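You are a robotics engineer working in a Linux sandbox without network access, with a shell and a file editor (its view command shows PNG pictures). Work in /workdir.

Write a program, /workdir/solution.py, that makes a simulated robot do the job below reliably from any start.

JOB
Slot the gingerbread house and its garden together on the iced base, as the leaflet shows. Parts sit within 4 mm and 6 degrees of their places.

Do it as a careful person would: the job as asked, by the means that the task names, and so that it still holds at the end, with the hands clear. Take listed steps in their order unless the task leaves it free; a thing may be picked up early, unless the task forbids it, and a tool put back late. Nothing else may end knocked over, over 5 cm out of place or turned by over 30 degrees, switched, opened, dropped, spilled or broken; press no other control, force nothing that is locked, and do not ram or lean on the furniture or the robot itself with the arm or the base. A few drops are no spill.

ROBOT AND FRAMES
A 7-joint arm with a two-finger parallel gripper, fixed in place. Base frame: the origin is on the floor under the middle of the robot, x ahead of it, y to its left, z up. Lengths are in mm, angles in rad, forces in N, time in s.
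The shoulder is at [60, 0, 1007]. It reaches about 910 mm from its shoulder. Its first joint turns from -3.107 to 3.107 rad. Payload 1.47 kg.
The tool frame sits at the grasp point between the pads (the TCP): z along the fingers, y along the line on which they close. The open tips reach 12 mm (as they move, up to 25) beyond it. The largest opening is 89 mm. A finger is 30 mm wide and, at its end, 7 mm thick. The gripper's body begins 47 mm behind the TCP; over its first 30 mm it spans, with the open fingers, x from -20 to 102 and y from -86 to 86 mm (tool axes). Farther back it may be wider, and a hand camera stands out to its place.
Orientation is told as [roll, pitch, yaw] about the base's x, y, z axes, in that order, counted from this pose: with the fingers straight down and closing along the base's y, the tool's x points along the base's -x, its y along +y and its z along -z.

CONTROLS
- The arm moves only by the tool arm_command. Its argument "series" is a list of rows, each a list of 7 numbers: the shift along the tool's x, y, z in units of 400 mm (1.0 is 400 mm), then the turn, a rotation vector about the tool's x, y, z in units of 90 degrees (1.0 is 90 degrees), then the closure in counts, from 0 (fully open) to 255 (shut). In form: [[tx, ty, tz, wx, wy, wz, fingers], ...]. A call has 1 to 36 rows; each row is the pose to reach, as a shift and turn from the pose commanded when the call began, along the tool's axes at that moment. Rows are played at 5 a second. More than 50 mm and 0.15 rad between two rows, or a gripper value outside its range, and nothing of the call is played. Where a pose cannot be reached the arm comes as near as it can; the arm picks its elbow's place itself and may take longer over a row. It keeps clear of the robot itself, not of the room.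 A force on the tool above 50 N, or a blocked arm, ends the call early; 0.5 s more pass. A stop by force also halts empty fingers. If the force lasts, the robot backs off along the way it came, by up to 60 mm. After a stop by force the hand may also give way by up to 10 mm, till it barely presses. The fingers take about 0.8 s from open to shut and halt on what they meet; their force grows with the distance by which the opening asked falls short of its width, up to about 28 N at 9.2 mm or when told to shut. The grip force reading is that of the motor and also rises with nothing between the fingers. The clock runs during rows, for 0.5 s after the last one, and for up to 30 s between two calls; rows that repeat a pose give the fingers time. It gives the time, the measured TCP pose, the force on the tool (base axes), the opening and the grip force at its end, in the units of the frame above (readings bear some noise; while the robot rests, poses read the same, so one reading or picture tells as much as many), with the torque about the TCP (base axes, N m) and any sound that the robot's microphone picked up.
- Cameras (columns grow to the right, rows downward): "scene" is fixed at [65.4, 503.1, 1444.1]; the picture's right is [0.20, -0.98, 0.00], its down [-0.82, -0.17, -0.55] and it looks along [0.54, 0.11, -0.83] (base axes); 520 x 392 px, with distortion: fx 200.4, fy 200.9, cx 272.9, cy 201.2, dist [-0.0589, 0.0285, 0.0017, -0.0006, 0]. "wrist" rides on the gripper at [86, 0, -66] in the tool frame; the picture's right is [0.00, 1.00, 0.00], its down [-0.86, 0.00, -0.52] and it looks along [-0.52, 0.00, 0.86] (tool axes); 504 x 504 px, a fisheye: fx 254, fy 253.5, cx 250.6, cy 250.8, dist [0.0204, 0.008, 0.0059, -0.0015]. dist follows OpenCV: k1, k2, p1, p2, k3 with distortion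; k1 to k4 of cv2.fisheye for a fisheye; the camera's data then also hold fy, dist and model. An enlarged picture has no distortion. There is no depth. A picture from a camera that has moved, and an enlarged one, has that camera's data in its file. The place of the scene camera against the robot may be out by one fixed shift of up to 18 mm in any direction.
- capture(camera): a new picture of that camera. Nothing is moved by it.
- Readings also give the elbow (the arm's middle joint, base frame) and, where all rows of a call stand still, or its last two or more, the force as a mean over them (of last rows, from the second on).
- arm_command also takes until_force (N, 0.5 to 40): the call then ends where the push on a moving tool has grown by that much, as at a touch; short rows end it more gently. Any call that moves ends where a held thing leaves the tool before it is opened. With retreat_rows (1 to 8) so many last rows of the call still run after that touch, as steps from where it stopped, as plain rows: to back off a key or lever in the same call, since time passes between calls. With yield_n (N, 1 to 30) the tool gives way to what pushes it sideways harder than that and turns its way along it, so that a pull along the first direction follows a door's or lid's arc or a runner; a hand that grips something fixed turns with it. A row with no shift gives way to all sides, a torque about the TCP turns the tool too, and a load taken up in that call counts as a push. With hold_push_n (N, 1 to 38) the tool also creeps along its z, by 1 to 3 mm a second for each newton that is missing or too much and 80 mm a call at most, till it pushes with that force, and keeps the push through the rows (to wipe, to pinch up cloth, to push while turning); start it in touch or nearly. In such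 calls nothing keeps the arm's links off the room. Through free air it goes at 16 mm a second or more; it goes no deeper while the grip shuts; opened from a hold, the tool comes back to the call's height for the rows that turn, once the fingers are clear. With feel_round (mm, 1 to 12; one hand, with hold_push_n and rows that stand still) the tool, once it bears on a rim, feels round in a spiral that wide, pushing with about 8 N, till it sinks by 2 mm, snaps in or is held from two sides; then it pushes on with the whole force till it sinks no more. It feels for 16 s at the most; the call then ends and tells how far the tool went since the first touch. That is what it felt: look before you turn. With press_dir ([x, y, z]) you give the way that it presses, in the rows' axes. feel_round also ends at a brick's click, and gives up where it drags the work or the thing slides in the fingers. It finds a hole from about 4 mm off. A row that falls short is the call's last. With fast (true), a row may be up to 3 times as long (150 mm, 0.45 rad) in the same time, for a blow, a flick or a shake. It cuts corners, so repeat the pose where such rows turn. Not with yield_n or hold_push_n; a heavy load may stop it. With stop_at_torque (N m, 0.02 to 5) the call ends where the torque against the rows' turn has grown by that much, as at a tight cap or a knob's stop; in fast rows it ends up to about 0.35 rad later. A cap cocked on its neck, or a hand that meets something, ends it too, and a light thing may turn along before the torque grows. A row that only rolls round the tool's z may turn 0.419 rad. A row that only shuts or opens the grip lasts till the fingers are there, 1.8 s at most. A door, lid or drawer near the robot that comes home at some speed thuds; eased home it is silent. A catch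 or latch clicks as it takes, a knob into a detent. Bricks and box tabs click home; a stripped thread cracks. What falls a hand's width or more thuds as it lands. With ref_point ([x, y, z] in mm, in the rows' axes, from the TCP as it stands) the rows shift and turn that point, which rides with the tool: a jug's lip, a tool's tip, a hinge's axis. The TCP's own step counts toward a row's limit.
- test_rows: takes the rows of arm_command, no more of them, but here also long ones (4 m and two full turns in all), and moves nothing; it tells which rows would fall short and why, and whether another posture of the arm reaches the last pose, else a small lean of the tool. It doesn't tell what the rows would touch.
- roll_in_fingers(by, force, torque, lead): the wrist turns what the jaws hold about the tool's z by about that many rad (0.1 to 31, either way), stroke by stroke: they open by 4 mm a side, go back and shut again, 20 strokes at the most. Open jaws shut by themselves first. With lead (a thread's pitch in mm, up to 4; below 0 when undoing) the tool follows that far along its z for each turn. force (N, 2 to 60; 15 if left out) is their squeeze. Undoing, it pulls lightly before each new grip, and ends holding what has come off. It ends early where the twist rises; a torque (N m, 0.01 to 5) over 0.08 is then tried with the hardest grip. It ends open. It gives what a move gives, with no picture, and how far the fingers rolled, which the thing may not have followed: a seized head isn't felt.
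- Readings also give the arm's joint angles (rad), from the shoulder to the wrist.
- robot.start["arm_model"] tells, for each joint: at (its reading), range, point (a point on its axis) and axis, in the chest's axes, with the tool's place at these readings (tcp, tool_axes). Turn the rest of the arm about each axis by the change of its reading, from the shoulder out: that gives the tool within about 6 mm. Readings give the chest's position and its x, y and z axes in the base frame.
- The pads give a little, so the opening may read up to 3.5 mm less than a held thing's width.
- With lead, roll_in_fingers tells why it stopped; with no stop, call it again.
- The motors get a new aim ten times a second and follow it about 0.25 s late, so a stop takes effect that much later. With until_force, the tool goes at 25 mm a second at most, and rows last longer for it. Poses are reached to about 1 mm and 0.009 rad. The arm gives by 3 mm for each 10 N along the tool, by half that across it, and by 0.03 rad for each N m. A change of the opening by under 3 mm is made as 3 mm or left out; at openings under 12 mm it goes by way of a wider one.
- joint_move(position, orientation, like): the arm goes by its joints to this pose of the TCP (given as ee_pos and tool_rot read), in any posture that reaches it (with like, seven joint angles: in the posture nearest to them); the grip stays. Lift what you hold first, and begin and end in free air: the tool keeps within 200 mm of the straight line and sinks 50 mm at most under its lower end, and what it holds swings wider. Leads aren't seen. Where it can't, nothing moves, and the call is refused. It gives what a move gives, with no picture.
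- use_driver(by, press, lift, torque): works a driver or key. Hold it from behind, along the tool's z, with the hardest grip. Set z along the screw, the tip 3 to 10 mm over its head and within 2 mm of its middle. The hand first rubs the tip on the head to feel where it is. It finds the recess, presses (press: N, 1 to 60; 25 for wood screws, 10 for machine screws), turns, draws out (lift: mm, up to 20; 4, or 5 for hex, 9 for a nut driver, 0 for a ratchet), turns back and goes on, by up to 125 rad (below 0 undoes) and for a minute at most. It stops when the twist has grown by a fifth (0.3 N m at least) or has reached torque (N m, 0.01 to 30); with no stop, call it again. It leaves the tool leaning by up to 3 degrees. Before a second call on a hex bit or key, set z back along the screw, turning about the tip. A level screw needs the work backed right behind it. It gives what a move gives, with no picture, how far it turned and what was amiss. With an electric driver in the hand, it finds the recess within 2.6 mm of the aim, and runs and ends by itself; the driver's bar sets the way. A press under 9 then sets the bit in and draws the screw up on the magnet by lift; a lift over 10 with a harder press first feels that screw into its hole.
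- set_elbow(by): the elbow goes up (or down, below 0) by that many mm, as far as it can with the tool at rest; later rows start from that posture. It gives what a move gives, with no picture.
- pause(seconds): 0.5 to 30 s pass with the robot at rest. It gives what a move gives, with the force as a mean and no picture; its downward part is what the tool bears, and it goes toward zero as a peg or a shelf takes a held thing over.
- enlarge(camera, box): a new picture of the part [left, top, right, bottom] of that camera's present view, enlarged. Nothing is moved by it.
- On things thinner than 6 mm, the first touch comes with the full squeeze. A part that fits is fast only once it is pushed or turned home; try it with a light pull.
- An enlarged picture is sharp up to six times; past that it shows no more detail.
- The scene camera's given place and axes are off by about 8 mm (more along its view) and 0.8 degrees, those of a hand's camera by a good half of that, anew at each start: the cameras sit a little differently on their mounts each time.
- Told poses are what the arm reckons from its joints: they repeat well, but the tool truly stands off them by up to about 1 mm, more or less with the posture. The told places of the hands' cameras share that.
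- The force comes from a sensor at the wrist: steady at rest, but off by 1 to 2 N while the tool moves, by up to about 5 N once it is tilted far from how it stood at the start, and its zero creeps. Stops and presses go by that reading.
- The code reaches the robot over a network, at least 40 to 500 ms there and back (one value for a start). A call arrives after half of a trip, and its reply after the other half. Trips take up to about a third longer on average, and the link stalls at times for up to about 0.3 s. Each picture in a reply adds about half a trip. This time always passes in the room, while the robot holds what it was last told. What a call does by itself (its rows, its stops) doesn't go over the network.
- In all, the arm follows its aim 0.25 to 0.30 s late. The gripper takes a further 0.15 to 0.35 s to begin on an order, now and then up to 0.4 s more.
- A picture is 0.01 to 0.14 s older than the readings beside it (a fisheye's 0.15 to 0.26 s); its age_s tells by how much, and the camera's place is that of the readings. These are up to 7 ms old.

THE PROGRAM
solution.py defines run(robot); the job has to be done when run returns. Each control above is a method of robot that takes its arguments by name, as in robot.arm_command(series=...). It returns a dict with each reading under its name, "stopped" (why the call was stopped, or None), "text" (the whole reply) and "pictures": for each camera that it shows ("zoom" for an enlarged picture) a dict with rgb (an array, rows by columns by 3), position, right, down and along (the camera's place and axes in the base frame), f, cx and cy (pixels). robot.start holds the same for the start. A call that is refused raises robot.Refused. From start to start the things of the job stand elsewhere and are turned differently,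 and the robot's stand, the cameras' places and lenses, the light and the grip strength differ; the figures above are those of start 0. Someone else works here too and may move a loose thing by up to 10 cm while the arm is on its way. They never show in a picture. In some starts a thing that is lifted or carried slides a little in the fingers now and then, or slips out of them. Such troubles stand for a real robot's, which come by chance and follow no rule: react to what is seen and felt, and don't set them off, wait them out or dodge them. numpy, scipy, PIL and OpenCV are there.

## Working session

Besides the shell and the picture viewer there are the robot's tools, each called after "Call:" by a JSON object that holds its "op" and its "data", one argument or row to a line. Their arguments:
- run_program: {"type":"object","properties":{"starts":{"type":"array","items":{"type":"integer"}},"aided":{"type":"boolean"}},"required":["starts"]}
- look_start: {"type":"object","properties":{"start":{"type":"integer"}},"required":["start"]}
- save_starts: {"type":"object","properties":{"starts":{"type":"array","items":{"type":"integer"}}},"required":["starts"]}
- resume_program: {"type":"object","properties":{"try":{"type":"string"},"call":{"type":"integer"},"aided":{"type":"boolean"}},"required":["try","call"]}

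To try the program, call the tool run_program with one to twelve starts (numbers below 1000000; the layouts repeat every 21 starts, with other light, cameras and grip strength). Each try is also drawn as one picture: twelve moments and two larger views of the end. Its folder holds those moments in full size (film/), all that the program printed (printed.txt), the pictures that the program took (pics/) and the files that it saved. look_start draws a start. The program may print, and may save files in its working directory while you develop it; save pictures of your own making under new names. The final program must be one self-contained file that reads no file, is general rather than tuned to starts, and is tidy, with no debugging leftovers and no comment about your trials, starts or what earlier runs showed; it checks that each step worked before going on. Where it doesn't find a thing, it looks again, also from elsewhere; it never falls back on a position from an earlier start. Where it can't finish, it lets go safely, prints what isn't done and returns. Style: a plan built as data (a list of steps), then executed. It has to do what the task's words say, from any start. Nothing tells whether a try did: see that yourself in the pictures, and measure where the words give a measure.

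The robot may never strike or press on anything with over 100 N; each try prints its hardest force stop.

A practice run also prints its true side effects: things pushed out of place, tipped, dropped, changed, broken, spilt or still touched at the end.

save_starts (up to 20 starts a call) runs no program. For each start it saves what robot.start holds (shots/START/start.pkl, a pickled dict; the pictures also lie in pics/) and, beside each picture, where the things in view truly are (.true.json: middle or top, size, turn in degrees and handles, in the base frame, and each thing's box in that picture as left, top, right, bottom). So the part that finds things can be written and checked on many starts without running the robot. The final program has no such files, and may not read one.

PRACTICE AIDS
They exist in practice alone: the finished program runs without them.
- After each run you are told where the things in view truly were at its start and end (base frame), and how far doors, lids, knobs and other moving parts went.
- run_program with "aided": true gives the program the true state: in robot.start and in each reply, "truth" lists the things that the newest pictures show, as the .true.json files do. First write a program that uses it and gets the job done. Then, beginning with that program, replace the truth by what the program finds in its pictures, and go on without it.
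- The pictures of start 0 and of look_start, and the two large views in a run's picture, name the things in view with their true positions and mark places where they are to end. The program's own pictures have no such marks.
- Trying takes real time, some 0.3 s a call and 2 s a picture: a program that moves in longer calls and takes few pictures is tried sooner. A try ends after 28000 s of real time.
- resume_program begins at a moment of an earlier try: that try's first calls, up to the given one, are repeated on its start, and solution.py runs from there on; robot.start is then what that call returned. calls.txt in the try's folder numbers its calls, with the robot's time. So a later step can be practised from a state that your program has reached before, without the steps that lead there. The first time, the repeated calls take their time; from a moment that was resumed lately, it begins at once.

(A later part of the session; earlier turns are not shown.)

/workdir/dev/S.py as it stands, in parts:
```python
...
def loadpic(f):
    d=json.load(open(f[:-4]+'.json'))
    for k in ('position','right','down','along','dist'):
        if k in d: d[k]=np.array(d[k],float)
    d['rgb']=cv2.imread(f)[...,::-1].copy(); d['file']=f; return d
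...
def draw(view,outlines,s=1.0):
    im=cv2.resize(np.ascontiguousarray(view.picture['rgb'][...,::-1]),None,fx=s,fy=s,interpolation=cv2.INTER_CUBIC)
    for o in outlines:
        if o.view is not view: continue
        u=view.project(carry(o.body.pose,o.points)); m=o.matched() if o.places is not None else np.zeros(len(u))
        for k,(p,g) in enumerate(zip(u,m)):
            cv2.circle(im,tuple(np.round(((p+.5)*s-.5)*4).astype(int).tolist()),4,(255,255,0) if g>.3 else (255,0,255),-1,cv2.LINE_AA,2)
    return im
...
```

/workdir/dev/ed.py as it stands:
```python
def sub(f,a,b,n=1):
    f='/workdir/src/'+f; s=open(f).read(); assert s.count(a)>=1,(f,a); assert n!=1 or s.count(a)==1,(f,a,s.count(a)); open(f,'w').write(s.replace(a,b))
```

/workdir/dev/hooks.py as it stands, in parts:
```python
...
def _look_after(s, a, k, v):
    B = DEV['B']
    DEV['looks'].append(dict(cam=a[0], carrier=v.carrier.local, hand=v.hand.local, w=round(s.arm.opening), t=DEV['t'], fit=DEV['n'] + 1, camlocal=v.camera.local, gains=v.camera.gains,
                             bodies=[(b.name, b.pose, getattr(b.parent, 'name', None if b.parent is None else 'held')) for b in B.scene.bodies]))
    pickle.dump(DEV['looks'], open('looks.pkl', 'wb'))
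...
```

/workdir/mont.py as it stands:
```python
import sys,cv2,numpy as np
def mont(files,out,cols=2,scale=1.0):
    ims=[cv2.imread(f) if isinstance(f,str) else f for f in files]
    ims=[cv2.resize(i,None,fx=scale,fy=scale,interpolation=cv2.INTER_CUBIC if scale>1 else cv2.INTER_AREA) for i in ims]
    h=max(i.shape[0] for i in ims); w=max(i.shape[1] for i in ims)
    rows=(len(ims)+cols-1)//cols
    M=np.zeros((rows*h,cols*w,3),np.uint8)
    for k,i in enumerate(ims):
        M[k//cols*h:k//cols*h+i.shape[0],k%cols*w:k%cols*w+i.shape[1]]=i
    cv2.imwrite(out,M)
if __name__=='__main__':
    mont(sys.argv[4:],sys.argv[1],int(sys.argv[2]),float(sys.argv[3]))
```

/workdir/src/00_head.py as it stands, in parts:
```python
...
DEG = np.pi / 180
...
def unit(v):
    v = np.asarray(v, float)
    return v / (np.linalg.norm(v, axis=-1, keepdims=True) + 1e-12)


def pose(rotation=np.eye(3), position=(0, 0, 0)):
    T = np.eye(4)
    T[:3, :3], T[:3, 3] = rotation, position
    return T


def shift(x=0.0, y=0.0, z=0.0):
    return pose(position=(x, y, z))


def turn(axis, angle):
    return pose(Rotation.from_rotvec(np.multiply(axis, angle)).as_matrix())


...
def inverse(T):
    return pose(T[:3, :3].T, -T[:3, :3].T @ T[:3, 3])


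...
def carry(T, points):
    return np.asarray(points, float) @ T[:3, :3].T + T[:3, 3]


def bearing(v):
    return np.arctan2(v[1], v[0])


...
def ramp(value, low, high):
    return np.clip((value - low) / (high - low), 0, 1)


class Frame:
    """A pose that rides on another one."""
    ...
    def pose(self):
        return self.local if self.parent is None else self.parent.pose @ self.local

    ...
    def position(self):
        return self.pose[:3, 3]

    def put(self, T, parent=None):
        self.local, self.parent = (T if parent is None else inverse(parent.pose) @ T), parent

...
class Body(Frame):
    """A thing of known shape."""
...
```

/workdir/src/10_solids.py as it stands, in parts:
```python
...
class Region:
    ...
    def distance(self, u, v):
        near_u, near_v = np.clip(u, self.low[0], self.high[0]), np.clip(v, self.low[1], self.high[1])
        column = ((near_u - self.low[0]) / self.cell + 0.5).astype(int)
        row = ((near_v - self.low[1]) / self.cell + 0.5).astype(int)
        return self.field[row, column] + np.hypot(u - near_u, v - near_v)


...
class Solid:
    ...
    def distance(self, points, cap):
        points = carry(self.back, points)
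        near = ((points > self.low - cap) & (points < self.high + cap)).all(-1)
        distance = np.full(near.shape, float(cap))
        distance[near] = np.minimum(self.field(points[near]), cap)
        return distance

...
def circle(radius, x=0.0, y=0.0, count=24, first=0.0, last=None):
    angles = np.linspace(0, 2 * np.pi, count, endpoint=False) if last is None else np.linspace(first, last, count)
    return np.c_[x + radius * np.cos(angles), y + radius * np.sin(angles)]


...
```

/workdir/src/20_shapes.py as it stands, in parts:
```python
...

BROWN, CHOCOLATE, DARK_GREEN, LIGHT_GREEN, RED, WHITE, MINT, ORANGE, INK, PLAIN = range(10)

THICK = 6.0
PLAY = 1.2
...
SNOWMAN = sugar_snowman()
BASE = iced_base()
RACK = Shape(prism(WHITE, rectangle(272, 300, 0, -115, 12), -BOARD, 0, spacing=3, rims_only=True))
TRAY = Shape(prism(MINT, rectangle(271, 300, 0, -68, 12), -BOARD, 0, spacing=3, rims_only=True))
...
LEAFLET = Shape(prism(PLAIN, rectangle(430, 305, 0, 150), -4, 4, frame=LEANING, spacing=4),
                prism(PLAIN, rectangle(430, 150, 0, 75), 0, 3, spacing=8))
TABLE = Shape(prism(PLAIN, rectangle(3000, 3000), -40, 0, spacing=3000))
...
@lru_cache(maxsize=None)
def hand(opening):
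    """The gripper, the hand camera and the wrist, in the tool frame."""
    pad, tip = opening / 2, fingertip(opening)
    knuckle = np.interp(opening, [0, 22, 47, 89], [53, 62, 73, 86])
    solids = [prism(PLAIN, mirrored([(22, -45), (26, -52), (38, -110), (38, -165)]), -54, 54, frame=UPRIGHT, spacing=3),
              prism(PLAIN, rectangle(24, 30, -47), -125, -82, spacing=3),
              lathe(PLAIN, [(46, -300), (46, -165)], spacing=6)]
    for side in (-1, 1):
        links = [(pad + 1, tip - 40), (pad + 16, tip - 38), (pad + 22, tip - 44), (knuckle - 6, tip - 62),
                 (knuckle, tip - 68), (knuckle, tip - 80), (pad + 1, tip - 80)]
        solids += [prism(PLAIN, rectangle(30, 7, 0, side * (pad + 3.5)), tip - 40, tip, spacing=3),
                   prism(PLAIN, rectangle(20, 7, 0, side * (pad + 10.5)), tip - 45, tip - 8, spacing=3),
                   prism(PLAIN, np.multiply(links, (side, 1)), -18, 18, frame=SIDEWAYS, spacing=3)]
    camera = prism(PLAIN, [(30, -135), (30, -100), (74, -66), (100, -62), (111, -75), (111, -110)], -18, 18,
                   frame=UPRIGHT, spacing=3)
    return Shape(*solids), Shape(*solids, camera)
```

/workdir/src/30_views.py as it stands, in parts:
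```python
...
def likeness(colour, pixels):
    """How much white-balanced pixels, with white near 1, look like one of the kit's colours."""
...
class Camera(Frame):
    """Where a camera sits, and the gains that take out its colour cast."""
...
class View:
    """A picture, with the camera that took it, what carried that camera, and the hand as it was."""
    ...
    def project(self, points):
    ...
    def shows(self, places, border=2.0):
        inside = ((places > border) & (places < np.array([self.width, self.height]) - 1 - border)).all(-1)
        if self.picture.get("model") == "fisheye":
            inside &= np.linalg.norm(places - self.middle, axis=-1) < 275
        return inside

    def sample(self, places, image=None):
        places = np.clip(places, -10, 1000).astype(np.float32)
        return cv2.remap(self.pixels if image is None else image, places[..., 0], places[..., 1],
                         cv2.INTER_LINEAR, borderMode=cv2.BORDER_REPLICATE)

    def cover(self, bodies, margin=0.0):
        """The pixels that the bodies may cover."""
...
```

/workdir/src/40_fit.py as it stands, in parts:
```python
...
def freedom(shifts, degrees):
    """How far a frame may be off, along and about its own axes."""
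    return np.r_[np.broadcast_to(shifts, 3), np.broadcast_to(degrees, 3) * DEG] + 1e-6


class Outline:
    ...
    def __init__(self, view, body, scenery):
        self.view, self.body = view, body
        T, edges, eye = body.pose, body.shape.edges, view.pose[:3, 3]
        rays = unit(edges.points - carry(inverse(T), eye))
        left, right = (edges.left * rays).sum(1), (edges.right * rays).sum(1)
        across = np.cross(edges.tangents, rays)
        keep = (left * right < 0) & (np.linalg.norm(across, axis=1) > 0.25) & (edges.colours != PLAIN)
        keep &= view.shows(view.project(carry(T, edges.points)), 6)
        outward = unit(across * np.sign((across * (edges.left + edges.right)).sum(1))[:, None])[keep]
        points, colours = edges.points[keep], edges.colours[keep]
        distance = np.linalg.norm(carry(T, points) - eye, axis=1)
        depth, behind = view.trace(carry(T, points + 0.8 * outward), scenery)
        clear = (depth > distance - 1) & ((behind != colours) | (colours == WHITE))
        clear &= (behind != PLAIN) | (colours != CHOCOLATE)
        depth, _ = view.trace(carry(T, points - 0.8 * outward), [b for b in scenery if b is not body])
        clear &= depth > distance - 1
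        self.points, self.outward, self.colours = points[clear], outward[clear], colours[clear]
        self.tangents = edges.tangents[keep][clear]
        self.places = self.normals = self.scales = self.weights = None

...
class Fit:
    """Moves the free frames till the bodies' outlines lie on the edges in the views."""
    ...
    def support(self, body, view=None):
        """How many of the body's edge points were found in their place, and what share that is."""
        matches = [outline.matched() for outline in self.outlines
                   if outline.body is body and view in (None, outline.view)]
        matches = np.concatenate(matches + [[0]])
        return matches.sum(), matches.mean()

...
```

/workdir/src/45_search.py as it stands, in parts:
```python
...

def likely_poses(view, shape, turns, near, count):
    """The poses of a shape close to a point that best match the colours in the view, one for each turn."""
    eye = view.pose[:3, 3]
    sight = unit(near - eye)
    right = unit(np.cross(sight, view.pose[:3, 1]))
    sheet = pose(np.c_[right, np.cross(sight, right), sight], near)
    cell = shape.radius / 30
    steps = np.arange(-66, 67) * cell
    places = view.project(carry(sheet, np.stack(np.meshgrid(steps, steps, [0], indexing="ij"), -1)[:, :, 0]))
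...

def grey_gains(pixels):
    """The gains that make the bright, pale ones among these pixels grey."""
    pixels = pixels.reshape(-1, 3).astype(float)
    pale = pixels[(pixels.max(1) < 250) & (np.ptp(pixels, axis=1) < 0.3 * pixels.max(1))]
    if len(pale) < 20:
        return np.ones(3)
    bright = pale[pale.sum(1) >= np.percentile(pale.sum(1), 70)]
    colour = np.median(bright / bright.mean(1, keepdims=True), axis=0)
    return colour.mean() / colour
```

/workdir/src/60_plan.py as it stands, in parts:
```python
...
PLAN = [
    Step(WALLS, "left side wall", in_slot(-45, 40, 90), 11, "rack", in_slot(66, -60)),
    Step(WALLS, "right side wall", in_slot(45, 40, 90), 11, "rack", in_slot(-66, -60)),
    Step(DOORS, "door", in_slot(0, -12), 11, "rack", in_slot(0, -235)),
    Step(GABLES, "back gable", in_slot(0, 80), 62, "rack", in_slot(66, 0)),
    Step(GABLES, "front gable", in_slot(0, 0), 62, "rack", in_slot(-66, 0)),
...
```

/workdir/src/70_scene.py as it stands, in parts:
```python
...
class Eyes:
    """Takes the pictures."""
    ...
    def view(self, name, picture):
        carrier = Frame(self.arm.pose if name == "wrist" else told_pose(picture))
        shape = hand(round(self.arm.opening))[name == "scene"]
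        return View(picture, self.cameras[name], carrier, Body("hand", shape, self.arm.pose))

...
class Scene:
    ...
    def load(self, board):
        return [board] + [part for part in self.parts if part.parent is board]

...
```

View /workdir/v/a.png

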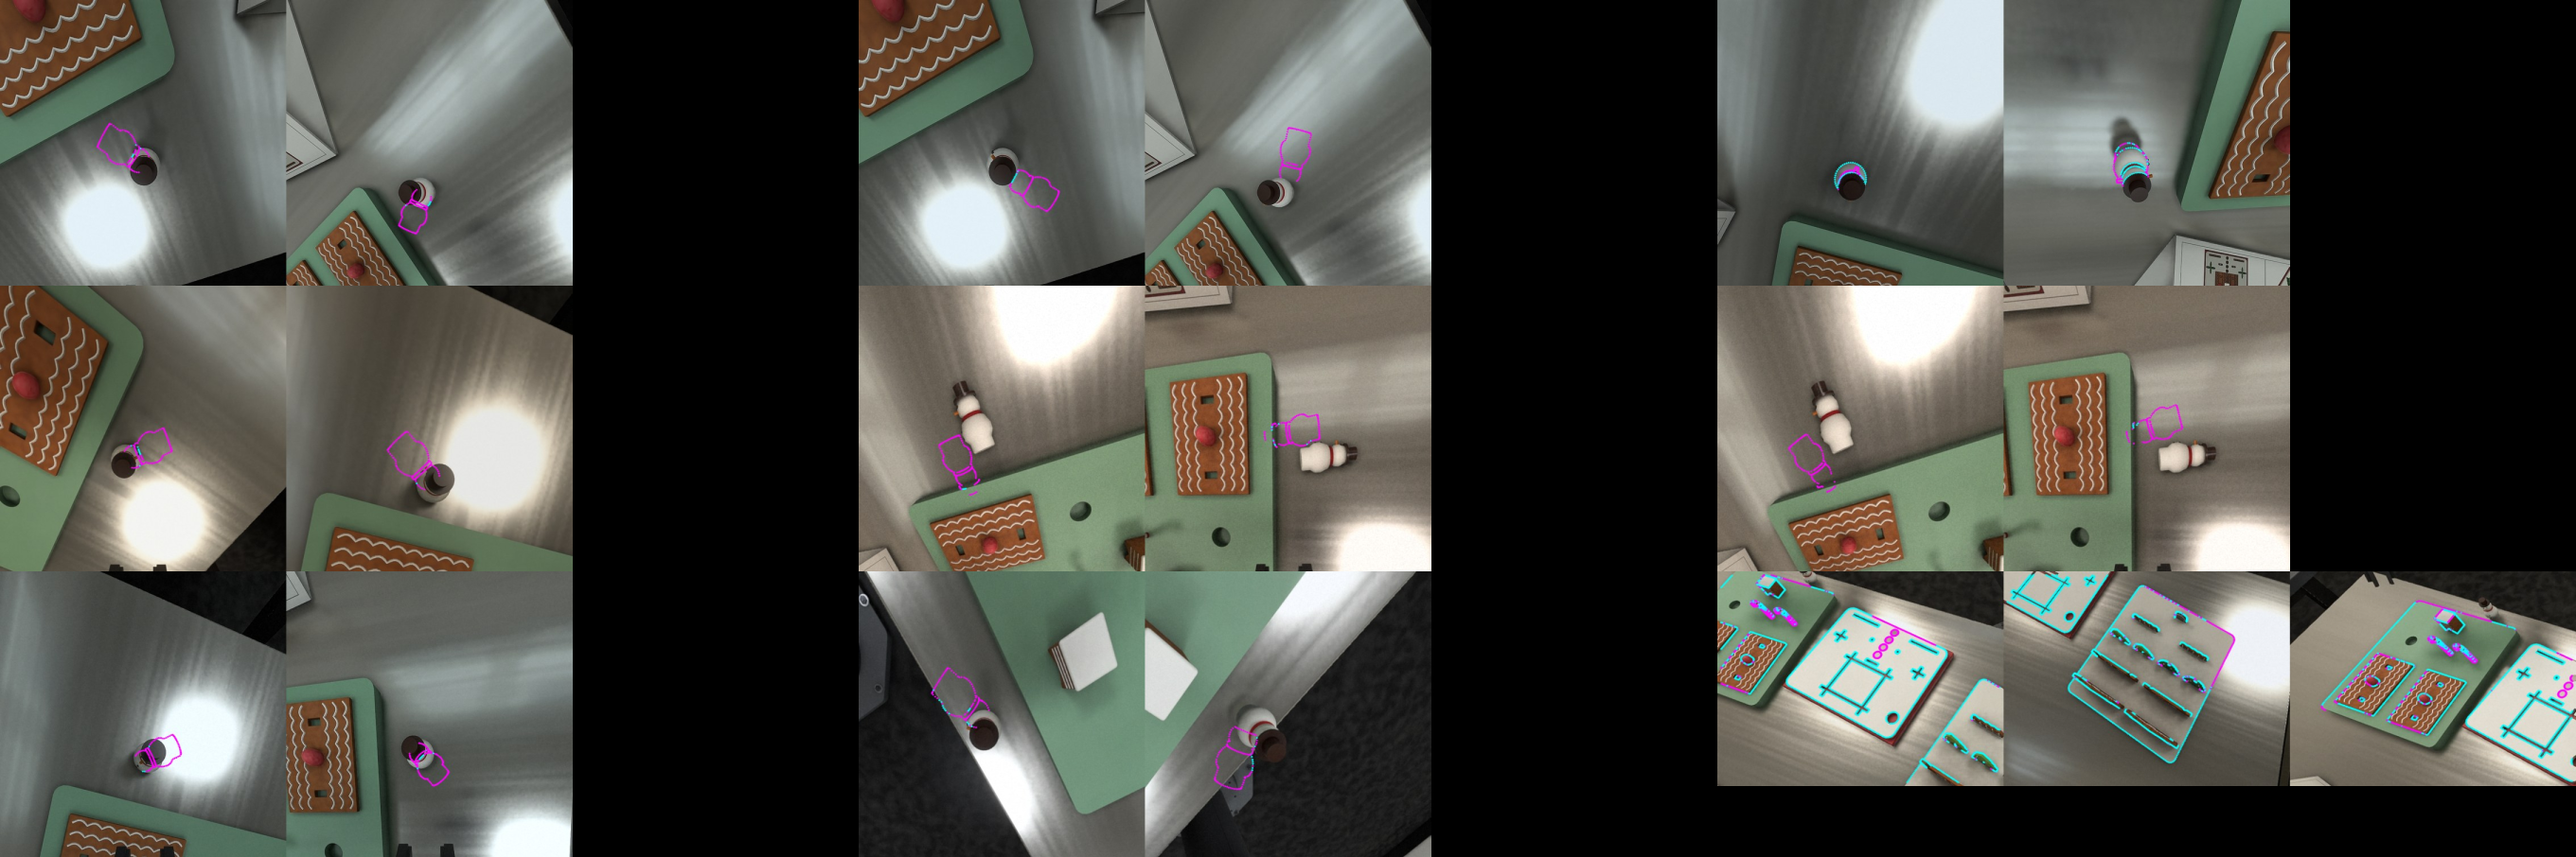

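```bash
cd /workdir && grep -n "stopped" runs/014_start5/calls.txt | head -5 | cut -c1-700; sed -n 135,150p runs/014_start5/calls.txt | cut -c1-250; grep -h "STOP\|guarded" runs/00[5-9]*/printed.txt runs/01[0-2]*/printed.txt runs/01[0-2]*/dev.log | head -20 | cut -c1-400
```

```text
135 295.7 s arm_command
136 297.4 s arm_command
137 300.6 s arm_command
138 302.2 s arm_command
139 302.4 s enlarge
140 302.6 s enlarge
141 304.9 s arm_command
142 306.8 s arm_command
143 308.5 s arm_command
144 308.6 s enlarge
145 308.9 s enlarge
146 311.1 s arm_command
147 312.8 s arm_command
148 314.5 s arm_command
149 315.9 s arm_command
150 316.1 s enlarge
   7.0   guarded True None [0.2, 0.0, -0.1]
  12.6   guarded True None [0.6, 0.3, -0.1]
 111.4   guarded True None [0.2, 0.4, -0.2]
 121.5   guarded True None [-0.2, -0.2, 0.1]
 184.5   guarded False None [0.2, 0.5, 0.0]
```

```bash
cd /workdir && cat dev/x7.py; cat runs/008_start0/printed.txt | cut -c1-330 | tail -30; for s in 0 2 3 8; do echo == $s; grep -v '^ *[0-9.]* \{8\}' runs/014_start$s/dev.log | grep -v 'route\|fit0' | cut -c1-260 | grep -v '^  \(File\|  \)' | tail -9; done
```

```text
def run(robot):
    a=Arm(robot); D=np.radians; ez=np.array([0,0,1.]); K=Kinematics(robot.start)
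    cam=robot.start['pictures']['scene']['position']; foot=np.array([-105,150,740.])
    def gap():
        _,_,P,_=K.forward(a.q); P=P[0]; t=np.linspace(0,1,30)[:,None]
        A=np.vstack([P[i]*(1-t)+P[i+1]*t for i in range(1,6)]); B=foot*(1-t)+cam*t
        return np.linalg.norm(A[:,None]-B,axis=2).min().round()
    def P(az,r=600,z=930): return np.array([60+r*np.cos(D(az)),r*np.sin(D(az)),z])
    goto(a,P(55),toolR(D(235)))
    for az in range(58,92,4):
        rows=[[float(x) for x in w] for w in a.rows(P(az),toolR(D(az+180)))]
        t=robot.test_rows(series=rows)
        r=a.move(P(az),toolR(D(az+180)),step=10,until_force=8); print(az,gap(),r['stopped'],(a.p-P(az)).round(1),a.q,t['text'][:100])
    print({k:v for k,v in t.items()})
    a.snap('w'); robot.capture(camera='scene')
    print(goto(a,P(50),toolR(D(235))),a.last['t']); print(goto(a,P(85),toolR(D(235))),a.last['t']); print(goto(a,P(50),toolR(D(100))),a.last['t'])
    p0=a.p.copy(); R0_=a.R.copy(); c=np.zeros(3)
    for d in [(0,0,20),(0,0,0),(.3,0,0),(.3,0,0),(-.3,0,0),(-.3,0,0),(0,.5,0),(0,-.5,0),(0,0,1),(0,0,1),(0,0,5),(0,0,5),(0,0,-5),(0,0,-25),(0,0,0),(2,0,0),(0,2,0),(-2,-2,0),(0,0,20)]:
        c+=d; r=a.take(robot.arm_command(series=[[d[0]/400,d[1]/400,d[2]/400,0,0,0,0]]))
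        e=R0_.T@(a.p-p0)-c; w=Rot.from_matrix(R0_.T@a.R).as_rotvec()
        robot.pause(seconds=.5); a.take(robot.pause(seconds=.5)); e2=R0_.T@(a.p-p0)-c
        print(d,e.round(2),(w*1000).round(1),e2.round(2),(Rot.from_matrix(R0_.T@a.R).as_rotvec()*1000).round(1))
    t=robot.test_rows(series=[[0,0,0,0,0,k*.2,0] for k in range(1,20)]); print(t)
    t=robot.test_rows(series=[[-k*.1,0,0,0,0,0,0] for k in range(1,20)]); print(t)
no ik [796.84920763  78.40300925 912.54075291]
refused it found no way there; nothing moved
== 0
ft_force: [-0.9, -0.1, 0.2]
ft_torque: [-0.01, -0.13, -0.07]
gripper_width: 16.0
grip_force: 0.0
joint angles: [3.06, -0.773, -0
 281.1 TROUBLE the arm didn't get through
 281.1 Traceback (most recent call last):
<run_path>.Trouble: the arm didn't get through

== 2
  53.2   hunches [[734.0, 104.0, 769.0], [778.0, 72.0, 769.0], [694.0, -156.0, 769.0], [950.0, 68.0, 769.0], [986.0, 120.0, 769.0], [-186.0, 740.0, 769.0]]
  73.0   nose True [750.88  93.01 758.75] [ 0.77 -0.61 -0.19] -100.1
  73.0   grip (array([ 0.,  0., 24.]), array([-1.,  0.,  0.]), 'lean 0 0 cost 0.0') 0.8s
  95.9   STOP stopped in row 10: the force on the tool changed by as much as was ask [-0.8, -0.8, 2.0] w 16.5
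  95.9   guarded False None [-0.8, -0.8, 2.0]
  98.9 TROUBLE the fingers met something at the left fence
  98.9 Traceback (most recent call last):
<run_path>.Trouble: the fingers met something at the left fence

== 3
ft_force: [0.6, -0.3, -0.1]
ft_torque: [0.05, 0.08, 0.03]
gripper_width: 15.8
grip_force: 0.1
joint angles: [3.04, -0.777, -0.
 221.8 TROUBLE the arm didn't get through
 221.8 Traceback (most recent call last):
<run_path>.Trouble: the arm didn't get through

== 8
ft_force: [0.0, 0.8, 0.2]
ft_torque: [-0.1, -0.02, 0.06]
gripper_width: 15.9
grip_force: 0.3
joint angles: [2.979, -0.78, -0.
 199.2 TROUBLE the arm didn't get through
 199.2 Traceback (most recent call last):
<run_path>.Trouble: the arm didn't get through
```

```bash
cd /workdir && for r in 005_start0 006_start0 007_start0; do echo == $r; cut -c1-260 runs/$r/printed.txt | head -40; done; cat dev/x5.py
```

```text
== 005_start0
wall 1.6857924461364746 [] 29.1 0.1
t: 12.5
ee_pos: [271.2, 580.1, 812.9]
tool_rot: [0.0, -0.002, 2.32]
ft_force: [-0.2, 0.2, 0.2]
ft_torque: [-0.04, -0.02, 0.0]
gripper_width: 29.1
grip_force: 0.1
joint angles: [1.326, 0.668, -0.133, 1.557, 0.103, 0.923, 1.981]
elbow: [121.2, 214.0, 1204.9]
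joints allow a turn about the tool's z of: [1.396, -5.585]
chest position: [-0.2, -0.0, 1006.9]
chest axes: [[1.0, 0.0, 0.0], [0.0, 1.0, 0.0], [0.0, 0.0, 1.0]]
5.3 26.3 [-0.3, 0.0, -0.2] [-0.01, -0.05, 0.0]
5.3 26.3 [-0.1, -0.2, -0.4] None
no ik [ 330.  480. 1030.]
stopped in row 1: the force on the tool changed by as much as was asked; the commanded pose now lies on the row's line, as far along as the tool got [ 0.36933033 -0.01075409  1.1       ] [-0.4, -0.3, 0.8]
door 1.1278986930847168 [] 30.0 0.0
t: 45.2
ee_pos: [97.8, 507.2, 802.4]
tool_rot: [0.0, -0.002, 2.325]
ft_force: [-0.1, 0.0, 0.1]
ft_torque: [-0.01, -0.02, 0.0]
gripper_width: 30.0
grip_force: 0.0
joint angles: [1.658, 0.368, -0.168, 2.08, 0.094, 0.698, 2.246]
elbow: [55.1, 154.0, 1262.1]
joints allow a turn about the tool's z of: [0.873, -6.109]
chest position: [-0.2, -0.0, 1006.9]
chest axes: [[1.0, 0.0, 0.0], [0.0, 1.0, 0.0], [0.0, 0.0, 1.0]]
5.9 26.9 [-0.3, -0.2, 0.0] [0.02, -0.05, 0.0]
5.9 27.2 [0.0, -0.1, -0.1] None
no ik [ 330.  480. 1030.]
None [ 0.66811988  0.06961461 -0.2       ] [0.2, -0.8, 3.1]
gable 0.5910723209381104 [] 30.0 0.1
t: 78.2
ee_pos: [315.6, 619.6, 850.1]
tool_rot: [0.0, 0.0, 2.321]
ft_force: [-0.3, -0.2, 0.2]
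ft_torque: [0.03, -0.04, -0.01]
== 006_start0
['stopped', 'text', 't', 'ee_pos', 'tool_rot', 'ft_force', 'ft_torque', 'gripper_width', 'grip_force', 'joint angles', 'elbow', "joints allow a turn about the tool's z of", 'chest position', 'chest axes', 'pictures', 'arm_model'] 5.3
t: 94.6
ee_pos: [317.2, 618.7, 1000.9]
tool_rot: [0.002, 0.005, 2.321]
ft_force: [-0.2, -0.5, 0.1]
ft_torque: [0.06, -0.03, -0.01]
gripper_width: 0.0
grip_force: 22.2
joint angles: [1.246, 0.853, -0.178, 0.695, 0.129, 1.604, 1.953]
elbow: [150.0, 239.0, 1160.7]
chest position: [-0.2, -0.0, 1006.9]
chest axes: [[1.0, 0.0001, 0.0], [-0.0001, 1.0, 0.0], [0.0, 0.0, 1.0]]
heard: thud
stopped: the held thing left the tool; the commanded pose is now the measured one
t: 97.0
ee_pos: [315.8, 620.6, 870.9]
tool_rot: [0.002, 0.005, 2.323]
ft_force: [-0.3, 0.0, -1.0]
ft_torque: [-0.02, -0.05, -0.01]
gripper_width: 0.0
grip_force: 22.6
joint angles: [1.283, 0.82, -0.171, 1.127, 0.129, 1.208, 1.939]
elbow: [139.0, 237.0, 1169.1]
joints allow a turn about the tool's z of: [1.222, -5.411]
chest position: [-0.2, -0.0, 1006.9]
chest axes: [[1.0, 0.0, 0.0], [0.0, 1.0, 0.0], [0.0, 0.0, 1.0]]
t: 98.0
ee_pos: [314.6, 620.7, 871.1]
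tool_rot: [-0.004, -0.003, 2.323]
ft_force: [-0.4, -0.1, -0.1]
ft_torque: [0.01, -0.05, -0.01]
gripper_width: 0.0
grip_force: 23.0
joint angles: [1.283, 0.808, -0.168, 1.148, 0.133, 1.192, 1.936]
elbow: [139.2, 235.0, 1171.9]
joints allow a turn about the tool's z of: [1.222, -5.411]
chest position: [-0.2, -0.0, 1006.9]
chest axes: [[1.0, 0.0, 0.0], [0.0, 1.0, 0.0], [0.0, 0.0, 1.0]]
== 007_start0
True
0 88.8
120 47.3
190 22.4
255 0.0
True
door 5.9 None
refused it found no way there; nothing moved
5.9
[54.46811988 -1.73038539 59.8       ] [0.0, -0.3, -0.2]
fence 5.3 None
5.3
[-0.06822547  0.12904912  0.6       ] [-0.4, -0.2, -0.2]
dark 4.8 None
4.8
[0.15038844 0.17377735 9.8       ] [-0.5, -0.4, 0.3]
light 4.8 None
4.8
[-0.12550005 -0.19417094  9.5       ] [-0.5, -0.1, 0.2]
gable 5.3 None
refused it found no way there; nothing moved
5.3
[ 52.88810824 -75.73065569 172.        ] [-0.4, -0.7, -1.1]
wall 5.3 None
5.3
[0.26933033 0.28924591 0.5       ] [0.0, 0.3, 2.2]
def side(a,P,face,spin=0):
    d=unit(P-a.r.start['pictures']['scene']['position']); z=unit(np.cross([0,0,1],d)); z=rv(d*spin)@z
    R=np.c_[np.cross(d,z),d,z] if face=='y' else np.c_[-d,np.cross(z,-d),z]
    if face=='y' and R[2,0]<0: R=R@Rz(np.pi)
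    return R
def run(robot):
    a=Arm(robot); D=np.radians; ez=np.array([0,0,1.])
    O=np.array([270,668.5,761.]); Rr=Rz(D(-47)); P=np.array([400,500,1120.])
    try:
      print(goto(a,P,side(a,P,'x')))
      for g in (0,120,190,255):
        r=a.fingers(g); print(g,r['gripper_width']); szoom(a,f'gx{g}',a.p-a.R[:,2]*40,55)
      szoom(a,'gxall',a.p-a.R[:,2]*100,100)
      print(goto(a,P,side(a,P,'y'))); szoom(a,'gy',a.p-a.R[:,2]*40+a.R[:,0]*30,55); szoom(a,'gyall',a.p-a.R[:,2]*100,100)
      for n,(x,y,z) in (('door',(0,-235,47)),('fence',(66,-180,36)),('dark',(-34,-120,58)),('light',(34,-120,62)),('gable',(66,0,95)),('wall',(66,-60,58))):
        g=O+Rr@[x,y,z]; R=toolR(D(-47)); a.fingers(200)
        goto(a,g+130*ez,R); a.move(g+30*ez,R); r=a.move(g,R,until_force=6); r=a.fingers(255); a.move(g+20*ez,R,step=5); a.move(g+150*ez,R)
        goto(a,P,side(a,P,'y')); print(n,a.last['gripper_width'],a.last['stopped']); szoom(a,n+'_side',a.p+a.R[:,2]*45,33)
        goto(a,g+150*ez,R); a.move(g+20*ez,R); r=a.move(g+20*ez,R); print(r['gripper_width']); r=a.move(g-2*ez,R,until_force=5); print(a.p-g,r['ft_force'])
        a.fingers(200); a.move(g+130*ez,R)
    finally: a.save()
```

```bash
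cd /workdir && sed -n '/MOVE left/,$p' runs/014_start5/dev.log | grep 'Frame\|guarded\|held' | cut -c1-200 | head -24; cd runs/014_start5; python3 /workdir/mont.py /workdir/v/a.png 1 1.0 fit041.jpg fit043.jpg
```

```text
 278.3   guarded True None [-0.3, 0.0, -0.2]
 287.6         Frame [ 0.14 -0.5  -1.76 -0.56  0.23 -0.15] in hand [ 0.14 -0.5  -1.76 -0.56  0.23 -0.15] sd [0.22 0.11 0.21 0.1  0.28 0.14]
 287.6   held [ 1.88 -0.46 25.44 -0.87 -0.18  0.48] w 5.6
 290.4         Frame [-0.33  0.15 -0.01  0.04 -0.27 -0.22] in hand [-0.19 -0.35 -1.77 -0.52 -0.04 -0.36] sd [0.32 0.16 0.47 0.11 0.43 0.2 ]
 290.4   held [ 0.2  -0.66 15.01  0.41  0.4   0.37] w 5.6
 300.6   guarded False [ 0.4   0.34  3.39  0.1   0.   -0.2 ] [-0.4, 0.2, 0.8]
 302.2         Frame [ 0.17 -0.21  0.87  0.08  0.47  0.25] in hand [-0.02 -0.56 -0.9  -0.44  0.43 -0.11] sd [0.35 0.14 0.37 0.11 0.35 0.17]
 302.2   held [ 0.19 -0.55  6.31 -0.18 -0.46 -0.2 ] w 5.6
 306.8   guarded False [ 0.2  -0.04  2.47 -0.07  0.02  0.06] [-0.4, 0.3, 0.2]
 308.5         Frame [-0.2  -0.1   0.11 -0.06  0.27  0.22] in hand [-0.21 -0.66 -0.78 -0.5   0.7   0.11] sd [0.36 0.14 0.37 0.12 0.34 0.16]
 308.5   held [ 0.42 -0.68  6.6  -0.27 -0.13 -0.12] w 5.6
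 314.5   guarded False [ 0.1   0.09  2.47 -0.2  -0.13  0.18] [-0.6, 0.5, 0.8]
 315.9         Frame [-0.12  0.04 -0.1   0.09  0.28  0.04] in hand [-0.34 -0.62 -0.88 -0.41  0.98  0.14] sd [0.33 0.14 0.34 0.11 0.33 0.15]
 315.9   held [ 0.52 -0.54  6.61  0.41 -0.3   0.02] w 5.6
 325.3   guarded False [-0.53  0.01  2.87  0.14  0.16 -0.24] [-0.3, 1.1, -0.2]
 327.0         Frame [-0.06  0.14 -0.04  0.26  0.43  0.  ] in hand [-0.4  -0.48 -0.92 -0.14  1.41  0.15] sd [0.32 0.14 0.35 0.11 0.32 0.15]
 327.0   held [ 0.81 -0.65  6.41  0.19 -0.14  0.07] w 5.6
 334.8   guarded False [ 0.87 -0.05  2.52 -0.01 -0.05  0.03] [-0.8, 1.8, 0.9]
 336.4         Frame [-0.09  0.14  0.37  0.07  0.21 -0.07] in hand [-0.48 -0.34 -0.54 -0.08  1.63  0.08] sd [0.32 0.13 0.35 0.11 0.33 0.14]
 336.4   held [ 0.46 -0.62  6.04  0.09 -0.26  0.15] w 5.6
 346.0   guarded False [-0.25  0.28  2.07 -0.01 -0.05  0.1 ] [0.7, 1.4, 0.1]
 347.6         Frame [-0.17  0.    0.02  0.04  0.45 -0.03] in hand [-0.65 -0.34 -0.52 -0.04  2.08  0.05] sd [0.32 0.14 0.34 0.11 0.32 0.16]
 347.6   held [ 0.21 -0.82  5.54  0.21 -0.44  0.02] w 5.6
 355.3   guarded False [ 0.01 -0.02  2.15 -0.02 -0.03 -0.01] [0.1, 1.6, 0.6]
```

View /workdir/v/a.png

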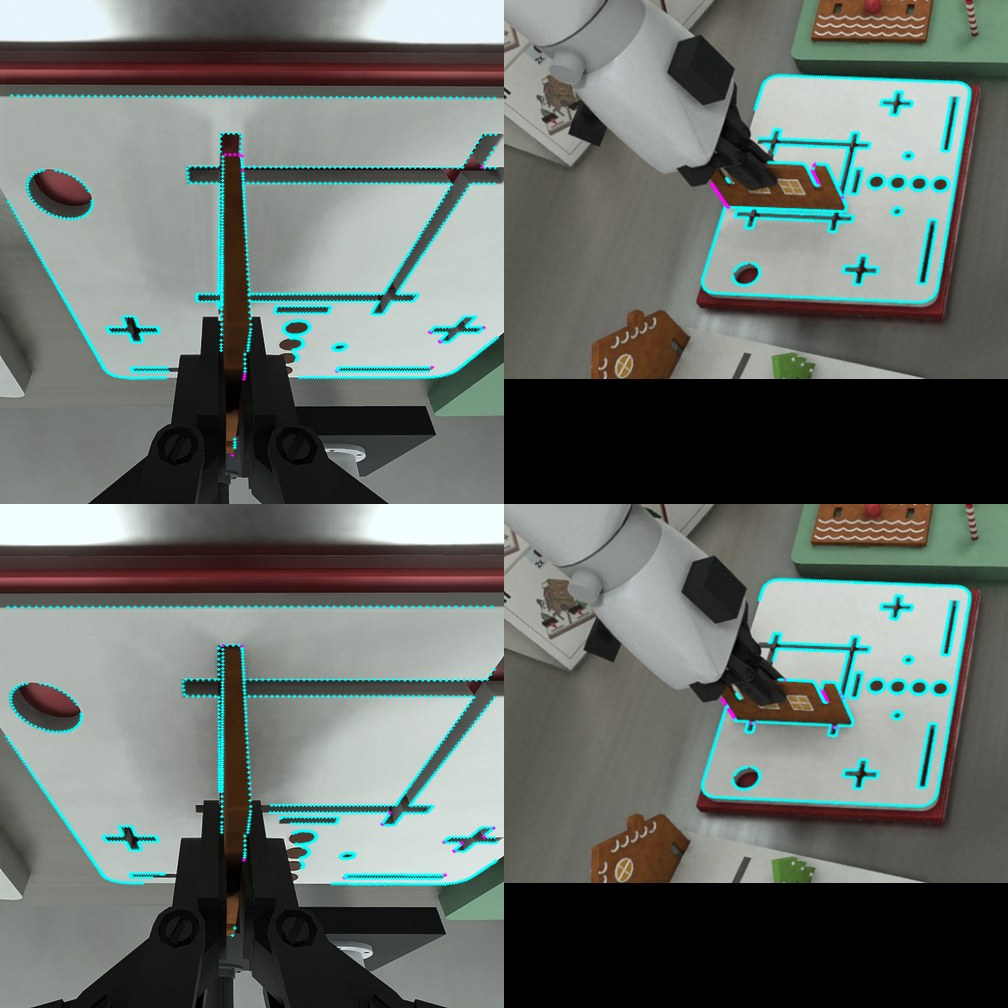

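```bash
cd /workdir && cat >> dev/S.py <<'EOF'
def looks(run):
    """the views that Eyes.look took, with the bodies as then believed"""
    L=pickle.load(open(f'/workdir/runs/{run}/looks.pkl','rb'))
    files=sorted(glob.glob(f'/workdir/runs/{run}/pics/*.png'),key=lambda f:int(os.path.basename(f).split('_')[0]))
    files=[f for f in files if not os.path.basename(f).startswith('000_')]
    assert len(files)==len(L),(len(files),len(L))
    for l,f in zip(L,files): l['file']=f
    return L
def lview(l):
    c=Camera(l['camlocal']); c.gains=l['gains']
    return View(loadpic(l['file']),c,Frame(l['carrier']),Body('hand',hand(l['w'])[l['cam']=='scene'],l['hand']))
def lbodies(l):
    sh={s.label:s.kind.shape for s in PLAN}|dict(table=TABLE,base=BASE,rack=RACK,tray=TRAY,leaflet=LEAFLET)
    B={n:Body(n,sh[n],T) for n,T,p in l['bodies']}
    for n,T,p in l['bodies']:
        if p in B: B[n].put(T,B[p])
    return B
EOF
cat > /tmp/e.py <<'EOF'
exec(open('/workdir/dev/ed.py').read())
s=open('/workdir/src/45_search.py').read()
a=s.index('def likely_poses('); b=s.index('def grey_gains(')
s=s[:a]+'''class Sheet:
    """The part of a view round a point, as seen square on, in which a shape's outline is sought."""

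    SPAN, SIZE = 32, 68

    def __init__(self, view, shape, near):
        sight = unit(near - view.pose[:3, 3])
        right = unit(np.cross(sight, view.pose[:3, 1]))
        self.view, self.shape, self.cell = view, shape, max(shape.radius, 40) / 30
        self.frame = pose(np.c_[right, np.cross(sight, right), sight], near)
        steps = np.arange(-self.SIZE, self.SIZE + 1) * self.cell
        places = view.project(carry(self.frame, np.stack(np.meshgrid(steps, steps, [0], indexing="ij"), -1)[:, :, 0]))
        seen = view.shows(places, 4) & (view.sample(places, view.cover([view.hand], 2)) == 0)
        pixels = view.sample(places, cv2.GaussianBlur(view.pixels, None, 1.5))
        self.colours = {colour: np.float32(likeness(colour, pixels) * seen) for colour in set(shape.edges.colours)}
        slopes = np.array(np.gradient(np.log(pixels + 0.1), axis=(0, 1)))
        strength, self.borders = np.sqrt((slopes ** 2).sum((0, 3))) + 1e-6, []
        for direction in circle(1, count=16)[:8]:
            square = np.linalg.norm(np.tensordot(direction, slopes, 1), axis=2) / strength
            border = np.float32(ramp(strength, 0.03, 0.3) * square ** 6 * seen)
            self.borders.append(border - cv2.blur(border, (9, 9)))

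    def scores(self, T):
        """How well the shape, turned as T, matches with its middle at each cell."""
        edges, R = self.shape.edges, self.frame[:3, :3].T @ T[:3, :3]
        across = np.cross(edges.tangents, R[2])
        rim = np.flatnonzero(((edges.left @ R[2]) * (edges.right @ R[2]) < 0) & (np.linalg.norm(across, axis=1) > 0.25))
        rim = rim[np.linspace(0, len(rim) - 1, 70).astype(int)]
        outward = unit(across[rim] * np.sign((across * (edges.left + edges.right))[rim].sum(1))[:, None])
        rays = (edges.points[rim] + 0.8 * outward)[:, None] - np.arange(3, 50, 4)[:, None] * R[2]
        shown = self.shape.distance(rays, 1).min(1) > 0
        rim, outward = rim[shown], (outward[shown] @ R.T)[:, :2]
        points = ((edges.points[rim] - self.shape.centre) @ R.T)[:, :2] / self.cell + self.SIZE - self.SPAN
        sectors, width = np.round(bearing(outward.T) / np.pi * 8).astype(int) % 8, 2 * self.SPAN + 1
        score = np.zeros((width, width), np.float32)
        for (i, j), (k, m), sector, colour in zip(np.round(points).astype(int), np.round(points - 1.5 * outward).astype(int),
                                                  sectors, edges.colours[rim]):
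            score += (0.3 + self.borders[sector][i:i + width, j:j + width]) * (
                0.3 + self.colours[colour][k:k + width, m:m + width])
        return score / (len(rim) + 5)

    def cells(self, points):
        """The cells at which the points are seen, and whether they lie on the sheet."""
        eye, points = (carry(inverse(self.frame), p) for p in (self.view.pose[:3, 3], points))
        cells = np.round(points[:, :2] * (eye[2] / (eye[2] - points[:, 2:])) / self.cell).astype(int)
        return tuple(cells.clip(-self.SPAN, self.SPAN).T + self.SPAN), (np.abs(cells) <= self.SPAN).all(1)


def likely_poses(views, shape, turns, near, floor, rises, count):
    """The poses of a shape near a point, at some rises over the floor, that best match the views."""
    sheets, found = [Sheet(view, shape, near) for view in views], []
    steps = np.arange(-Sheet.SPAN, Sheet.SPAN + 1) * sheets[0].cell
    grid = np.stack(np.meshgrid(near[0] + steps, near[1] + steps, floor + np.array(rises)), -1).reshape(-1, 3)
    for T in turns:
        middles, score = grid - Z * carry(T, shape.points - shape.centre)[:, 2].min(), 0
        for sheet in sheets:
            cells, inside = sheet.cells(middles)
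            score += sheet.scores(T)[cells] * inside
        found.append((score.max(), pose(T[:3, :3], middles[score.argmax()]) @ shift(*-shape.centre)))
    best = []
    for _, T in sorted(found, key=lambda pair: -pair[0]):
        outline = carry(T, shape.points[::10])
        if all(shape.distance(carry(inverse(other), outline), 10).max() > 0.15 * shape.radius for other in best):
            best.append(T)
            if len(best) == count:
                break
    return best


'''+s[b:]
open('/workdir/src/45_search.py','w').write(s)
sub('40_fit.py','''        clear &= (behind != PLAIN) | (colours != CHOCOLATE)
''','')
s=open('/workdir/src/20_shapes.py').read()
a=s.index('def hand(')
s=s[:a]+s[a:].replace('PLAIN','BLACK')
s=s.replace('''INK, PLAIN = range(10)
''','''INK, PLAIN = range(10)
BLACK = CHOCOLATE
''')
open('/workdir/src/20_shapes.py','w').write(s)
EOF
python3 /tmp/e.py; cat > /tmp/t3.py <<'EOF'
exec(open('/workdir/dev/S.py').read())
import re
ims=[]
for r in sys.argv[1:]:
    L=looks(r); log=open(f'/workdir/runs/{r}/dev.log').read()
    hs=[(float(m[1]),eval(m[2])) for m in re.finditer(r'([\d.]+) +hunches (.*)',log)]
    for t,h in hs[:2]:
        ls=[l for l in L if l['t']>t][:2]; views=[lview(l) for l in ls]; B=lbodies(ls[0]); tz=B['table'].position[2]
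        rests=[np.eye(4)]+[turn(Z,y*DEG)@turn(X,96*DEG) for y in range(0,360,10)]
        t0=time.time(); Ts=likely_poses(views,SNOWMAN,rests,np.array(h[0]),tz,[0],3); t1=time.time()-t0; res=[]
        for T in Ts:
            p=Body('s',SNOWMAN,T); f=Fit(views,[p],{p:freedom(6,(8,8,1))},list(B.values())+[p],4); res.append((f.support(p)[1],p,f))
        print(r,h[0],'%.1fs'%t1,[(round(s,2),p.position.round(1),p.pose[:3,2].round(2)) for s,p,f in res[:2]])
        s,p,f=max(res,key=lambda x:x[0])
        for v in views:
            im=draw(v,f.outlines,2); u=(v.project(carry(p.pose,SNOWMAN.centre))*2).astype(int).clip(130,1008-130); ims.append(im[u[1]-130:u[1]+130,u[0]-130:u[0]+130])
mont(ims,'/workdir/v/a.png',6,1)
EOF
python3 /tmp/t3.py 014_start{0,2,3,4,5,8}
```

```text
014_start0 [830.0, 76.0, 768.0] 0.1s [(np.float64(0.43), array([818.7,  78.8, 738.1]), array([-0.  ,  0.03,  1.  ])), (np.float64(0.09), array([837.9,  31.4, 759.9]), array([-0.35,  0.92, -0.16]))]
014_start0 [802.0, -8.0, 768.0] 0.1s [(np.float64(0.39), array([793.2,  -7.9, 738.5]), array([0.01, 0.03, 1.  ])), (np.float64(0.13), array([756.5, -20.9, 760.8]), array([ 0.89,  0.44, -0.09]))]
014_start2 [734.0, 104.0, 769.0] 0.1s [(np.float64(0.24), array([774. ,  73.9, 758.4]), array([-0.79,  0.61, -0.05])), (np.float64(0.24), array([773.7,  73.5, 758.5]), array([-0.76,  0.65, -0.05]))]
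014_start3 [550.0, 4.0, 769.0] 0.1s [(np.float64(0.49), array([544.4,  14.8, 740.4]), array([ 0.  , -0.02,  1.  ])), (np.float64(0.16), array([571.1,  43.6, 761.7]), array([-0.74, -0.67, -0.03]))]
014_start3 [550.0, 12.0, 769.0] 0.1s [(np.float64(0.31), array([544.6,  14.8, 740.3]), array([-0.  , -0.02,  1.  ])), (np.float64(0.08), array([533.8,  40.6, 763.6]), array([-0.73, -0.68, -0.1 ]))]
014_start4 [582.0, -420.0, 769.0] 0.1s [(np.float64(0.44), array([ 577.2, -404.4,  738.7]), array([-0.01, -0.02,  1.  ])), (np.float64(0.04), array([ 552.3, -448.1,  760.1]), array([ 0.5 ,  0.86, -0.11]))]
014_start4 [582.0, -408.0, 769.0] 0.1s [(np.float64(0.56), array([ 577.2, -404.5,  740.8]), array([-0.  , -0.01,  1.  ])), (np.float64(0.04), array([ 536.5, -433.7,  760.9]), array([ 0.81,  0.58, -0.09]))]
014_start5 [558.0, -380.0, 768.0] 0.1s [(np.float64(0.65), array([ 553.9, -371. ,  740.6]), array([0., 0., 1.])), (np.float64(0.04), array([ 618.2, -363.7,  758.8]), array([-0.99, -0.03, -0.11]))]
014_start5 [558.0, -376.0, 768.0] 0.1s [(np.float64(0.38), array([ 554.3, -370.8,  739.2]), array([-0.01, -0.01,  1.  ])), (np.float64(0.09), array([ 582.3, -406.8,  758.3]), array([-0.74,  0.62, -0.25]))]
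014_start8 [602.0, -92.0, 768.0] 0.1s [(np.float64(0.11), array([600.1, -96. , 756. ]), array([-0.57, -0.82, -0.02])), (np.float64(0.11), array([600.2, -96.3, 755.4]), array([-0.6 , -0.8 , -0.03]))]
014_start8 [606.0, -100.0, 768.0] 0.1s [(np.float64(0.29), array([ 593.1, -104. ,  737.8]), array([ 0.01, -0.03,  1.  ])), (np.float64(0.12), array([595.2, -92.1, 769.2]), array([-0.18, -0.98, -0.1 ]))]
```

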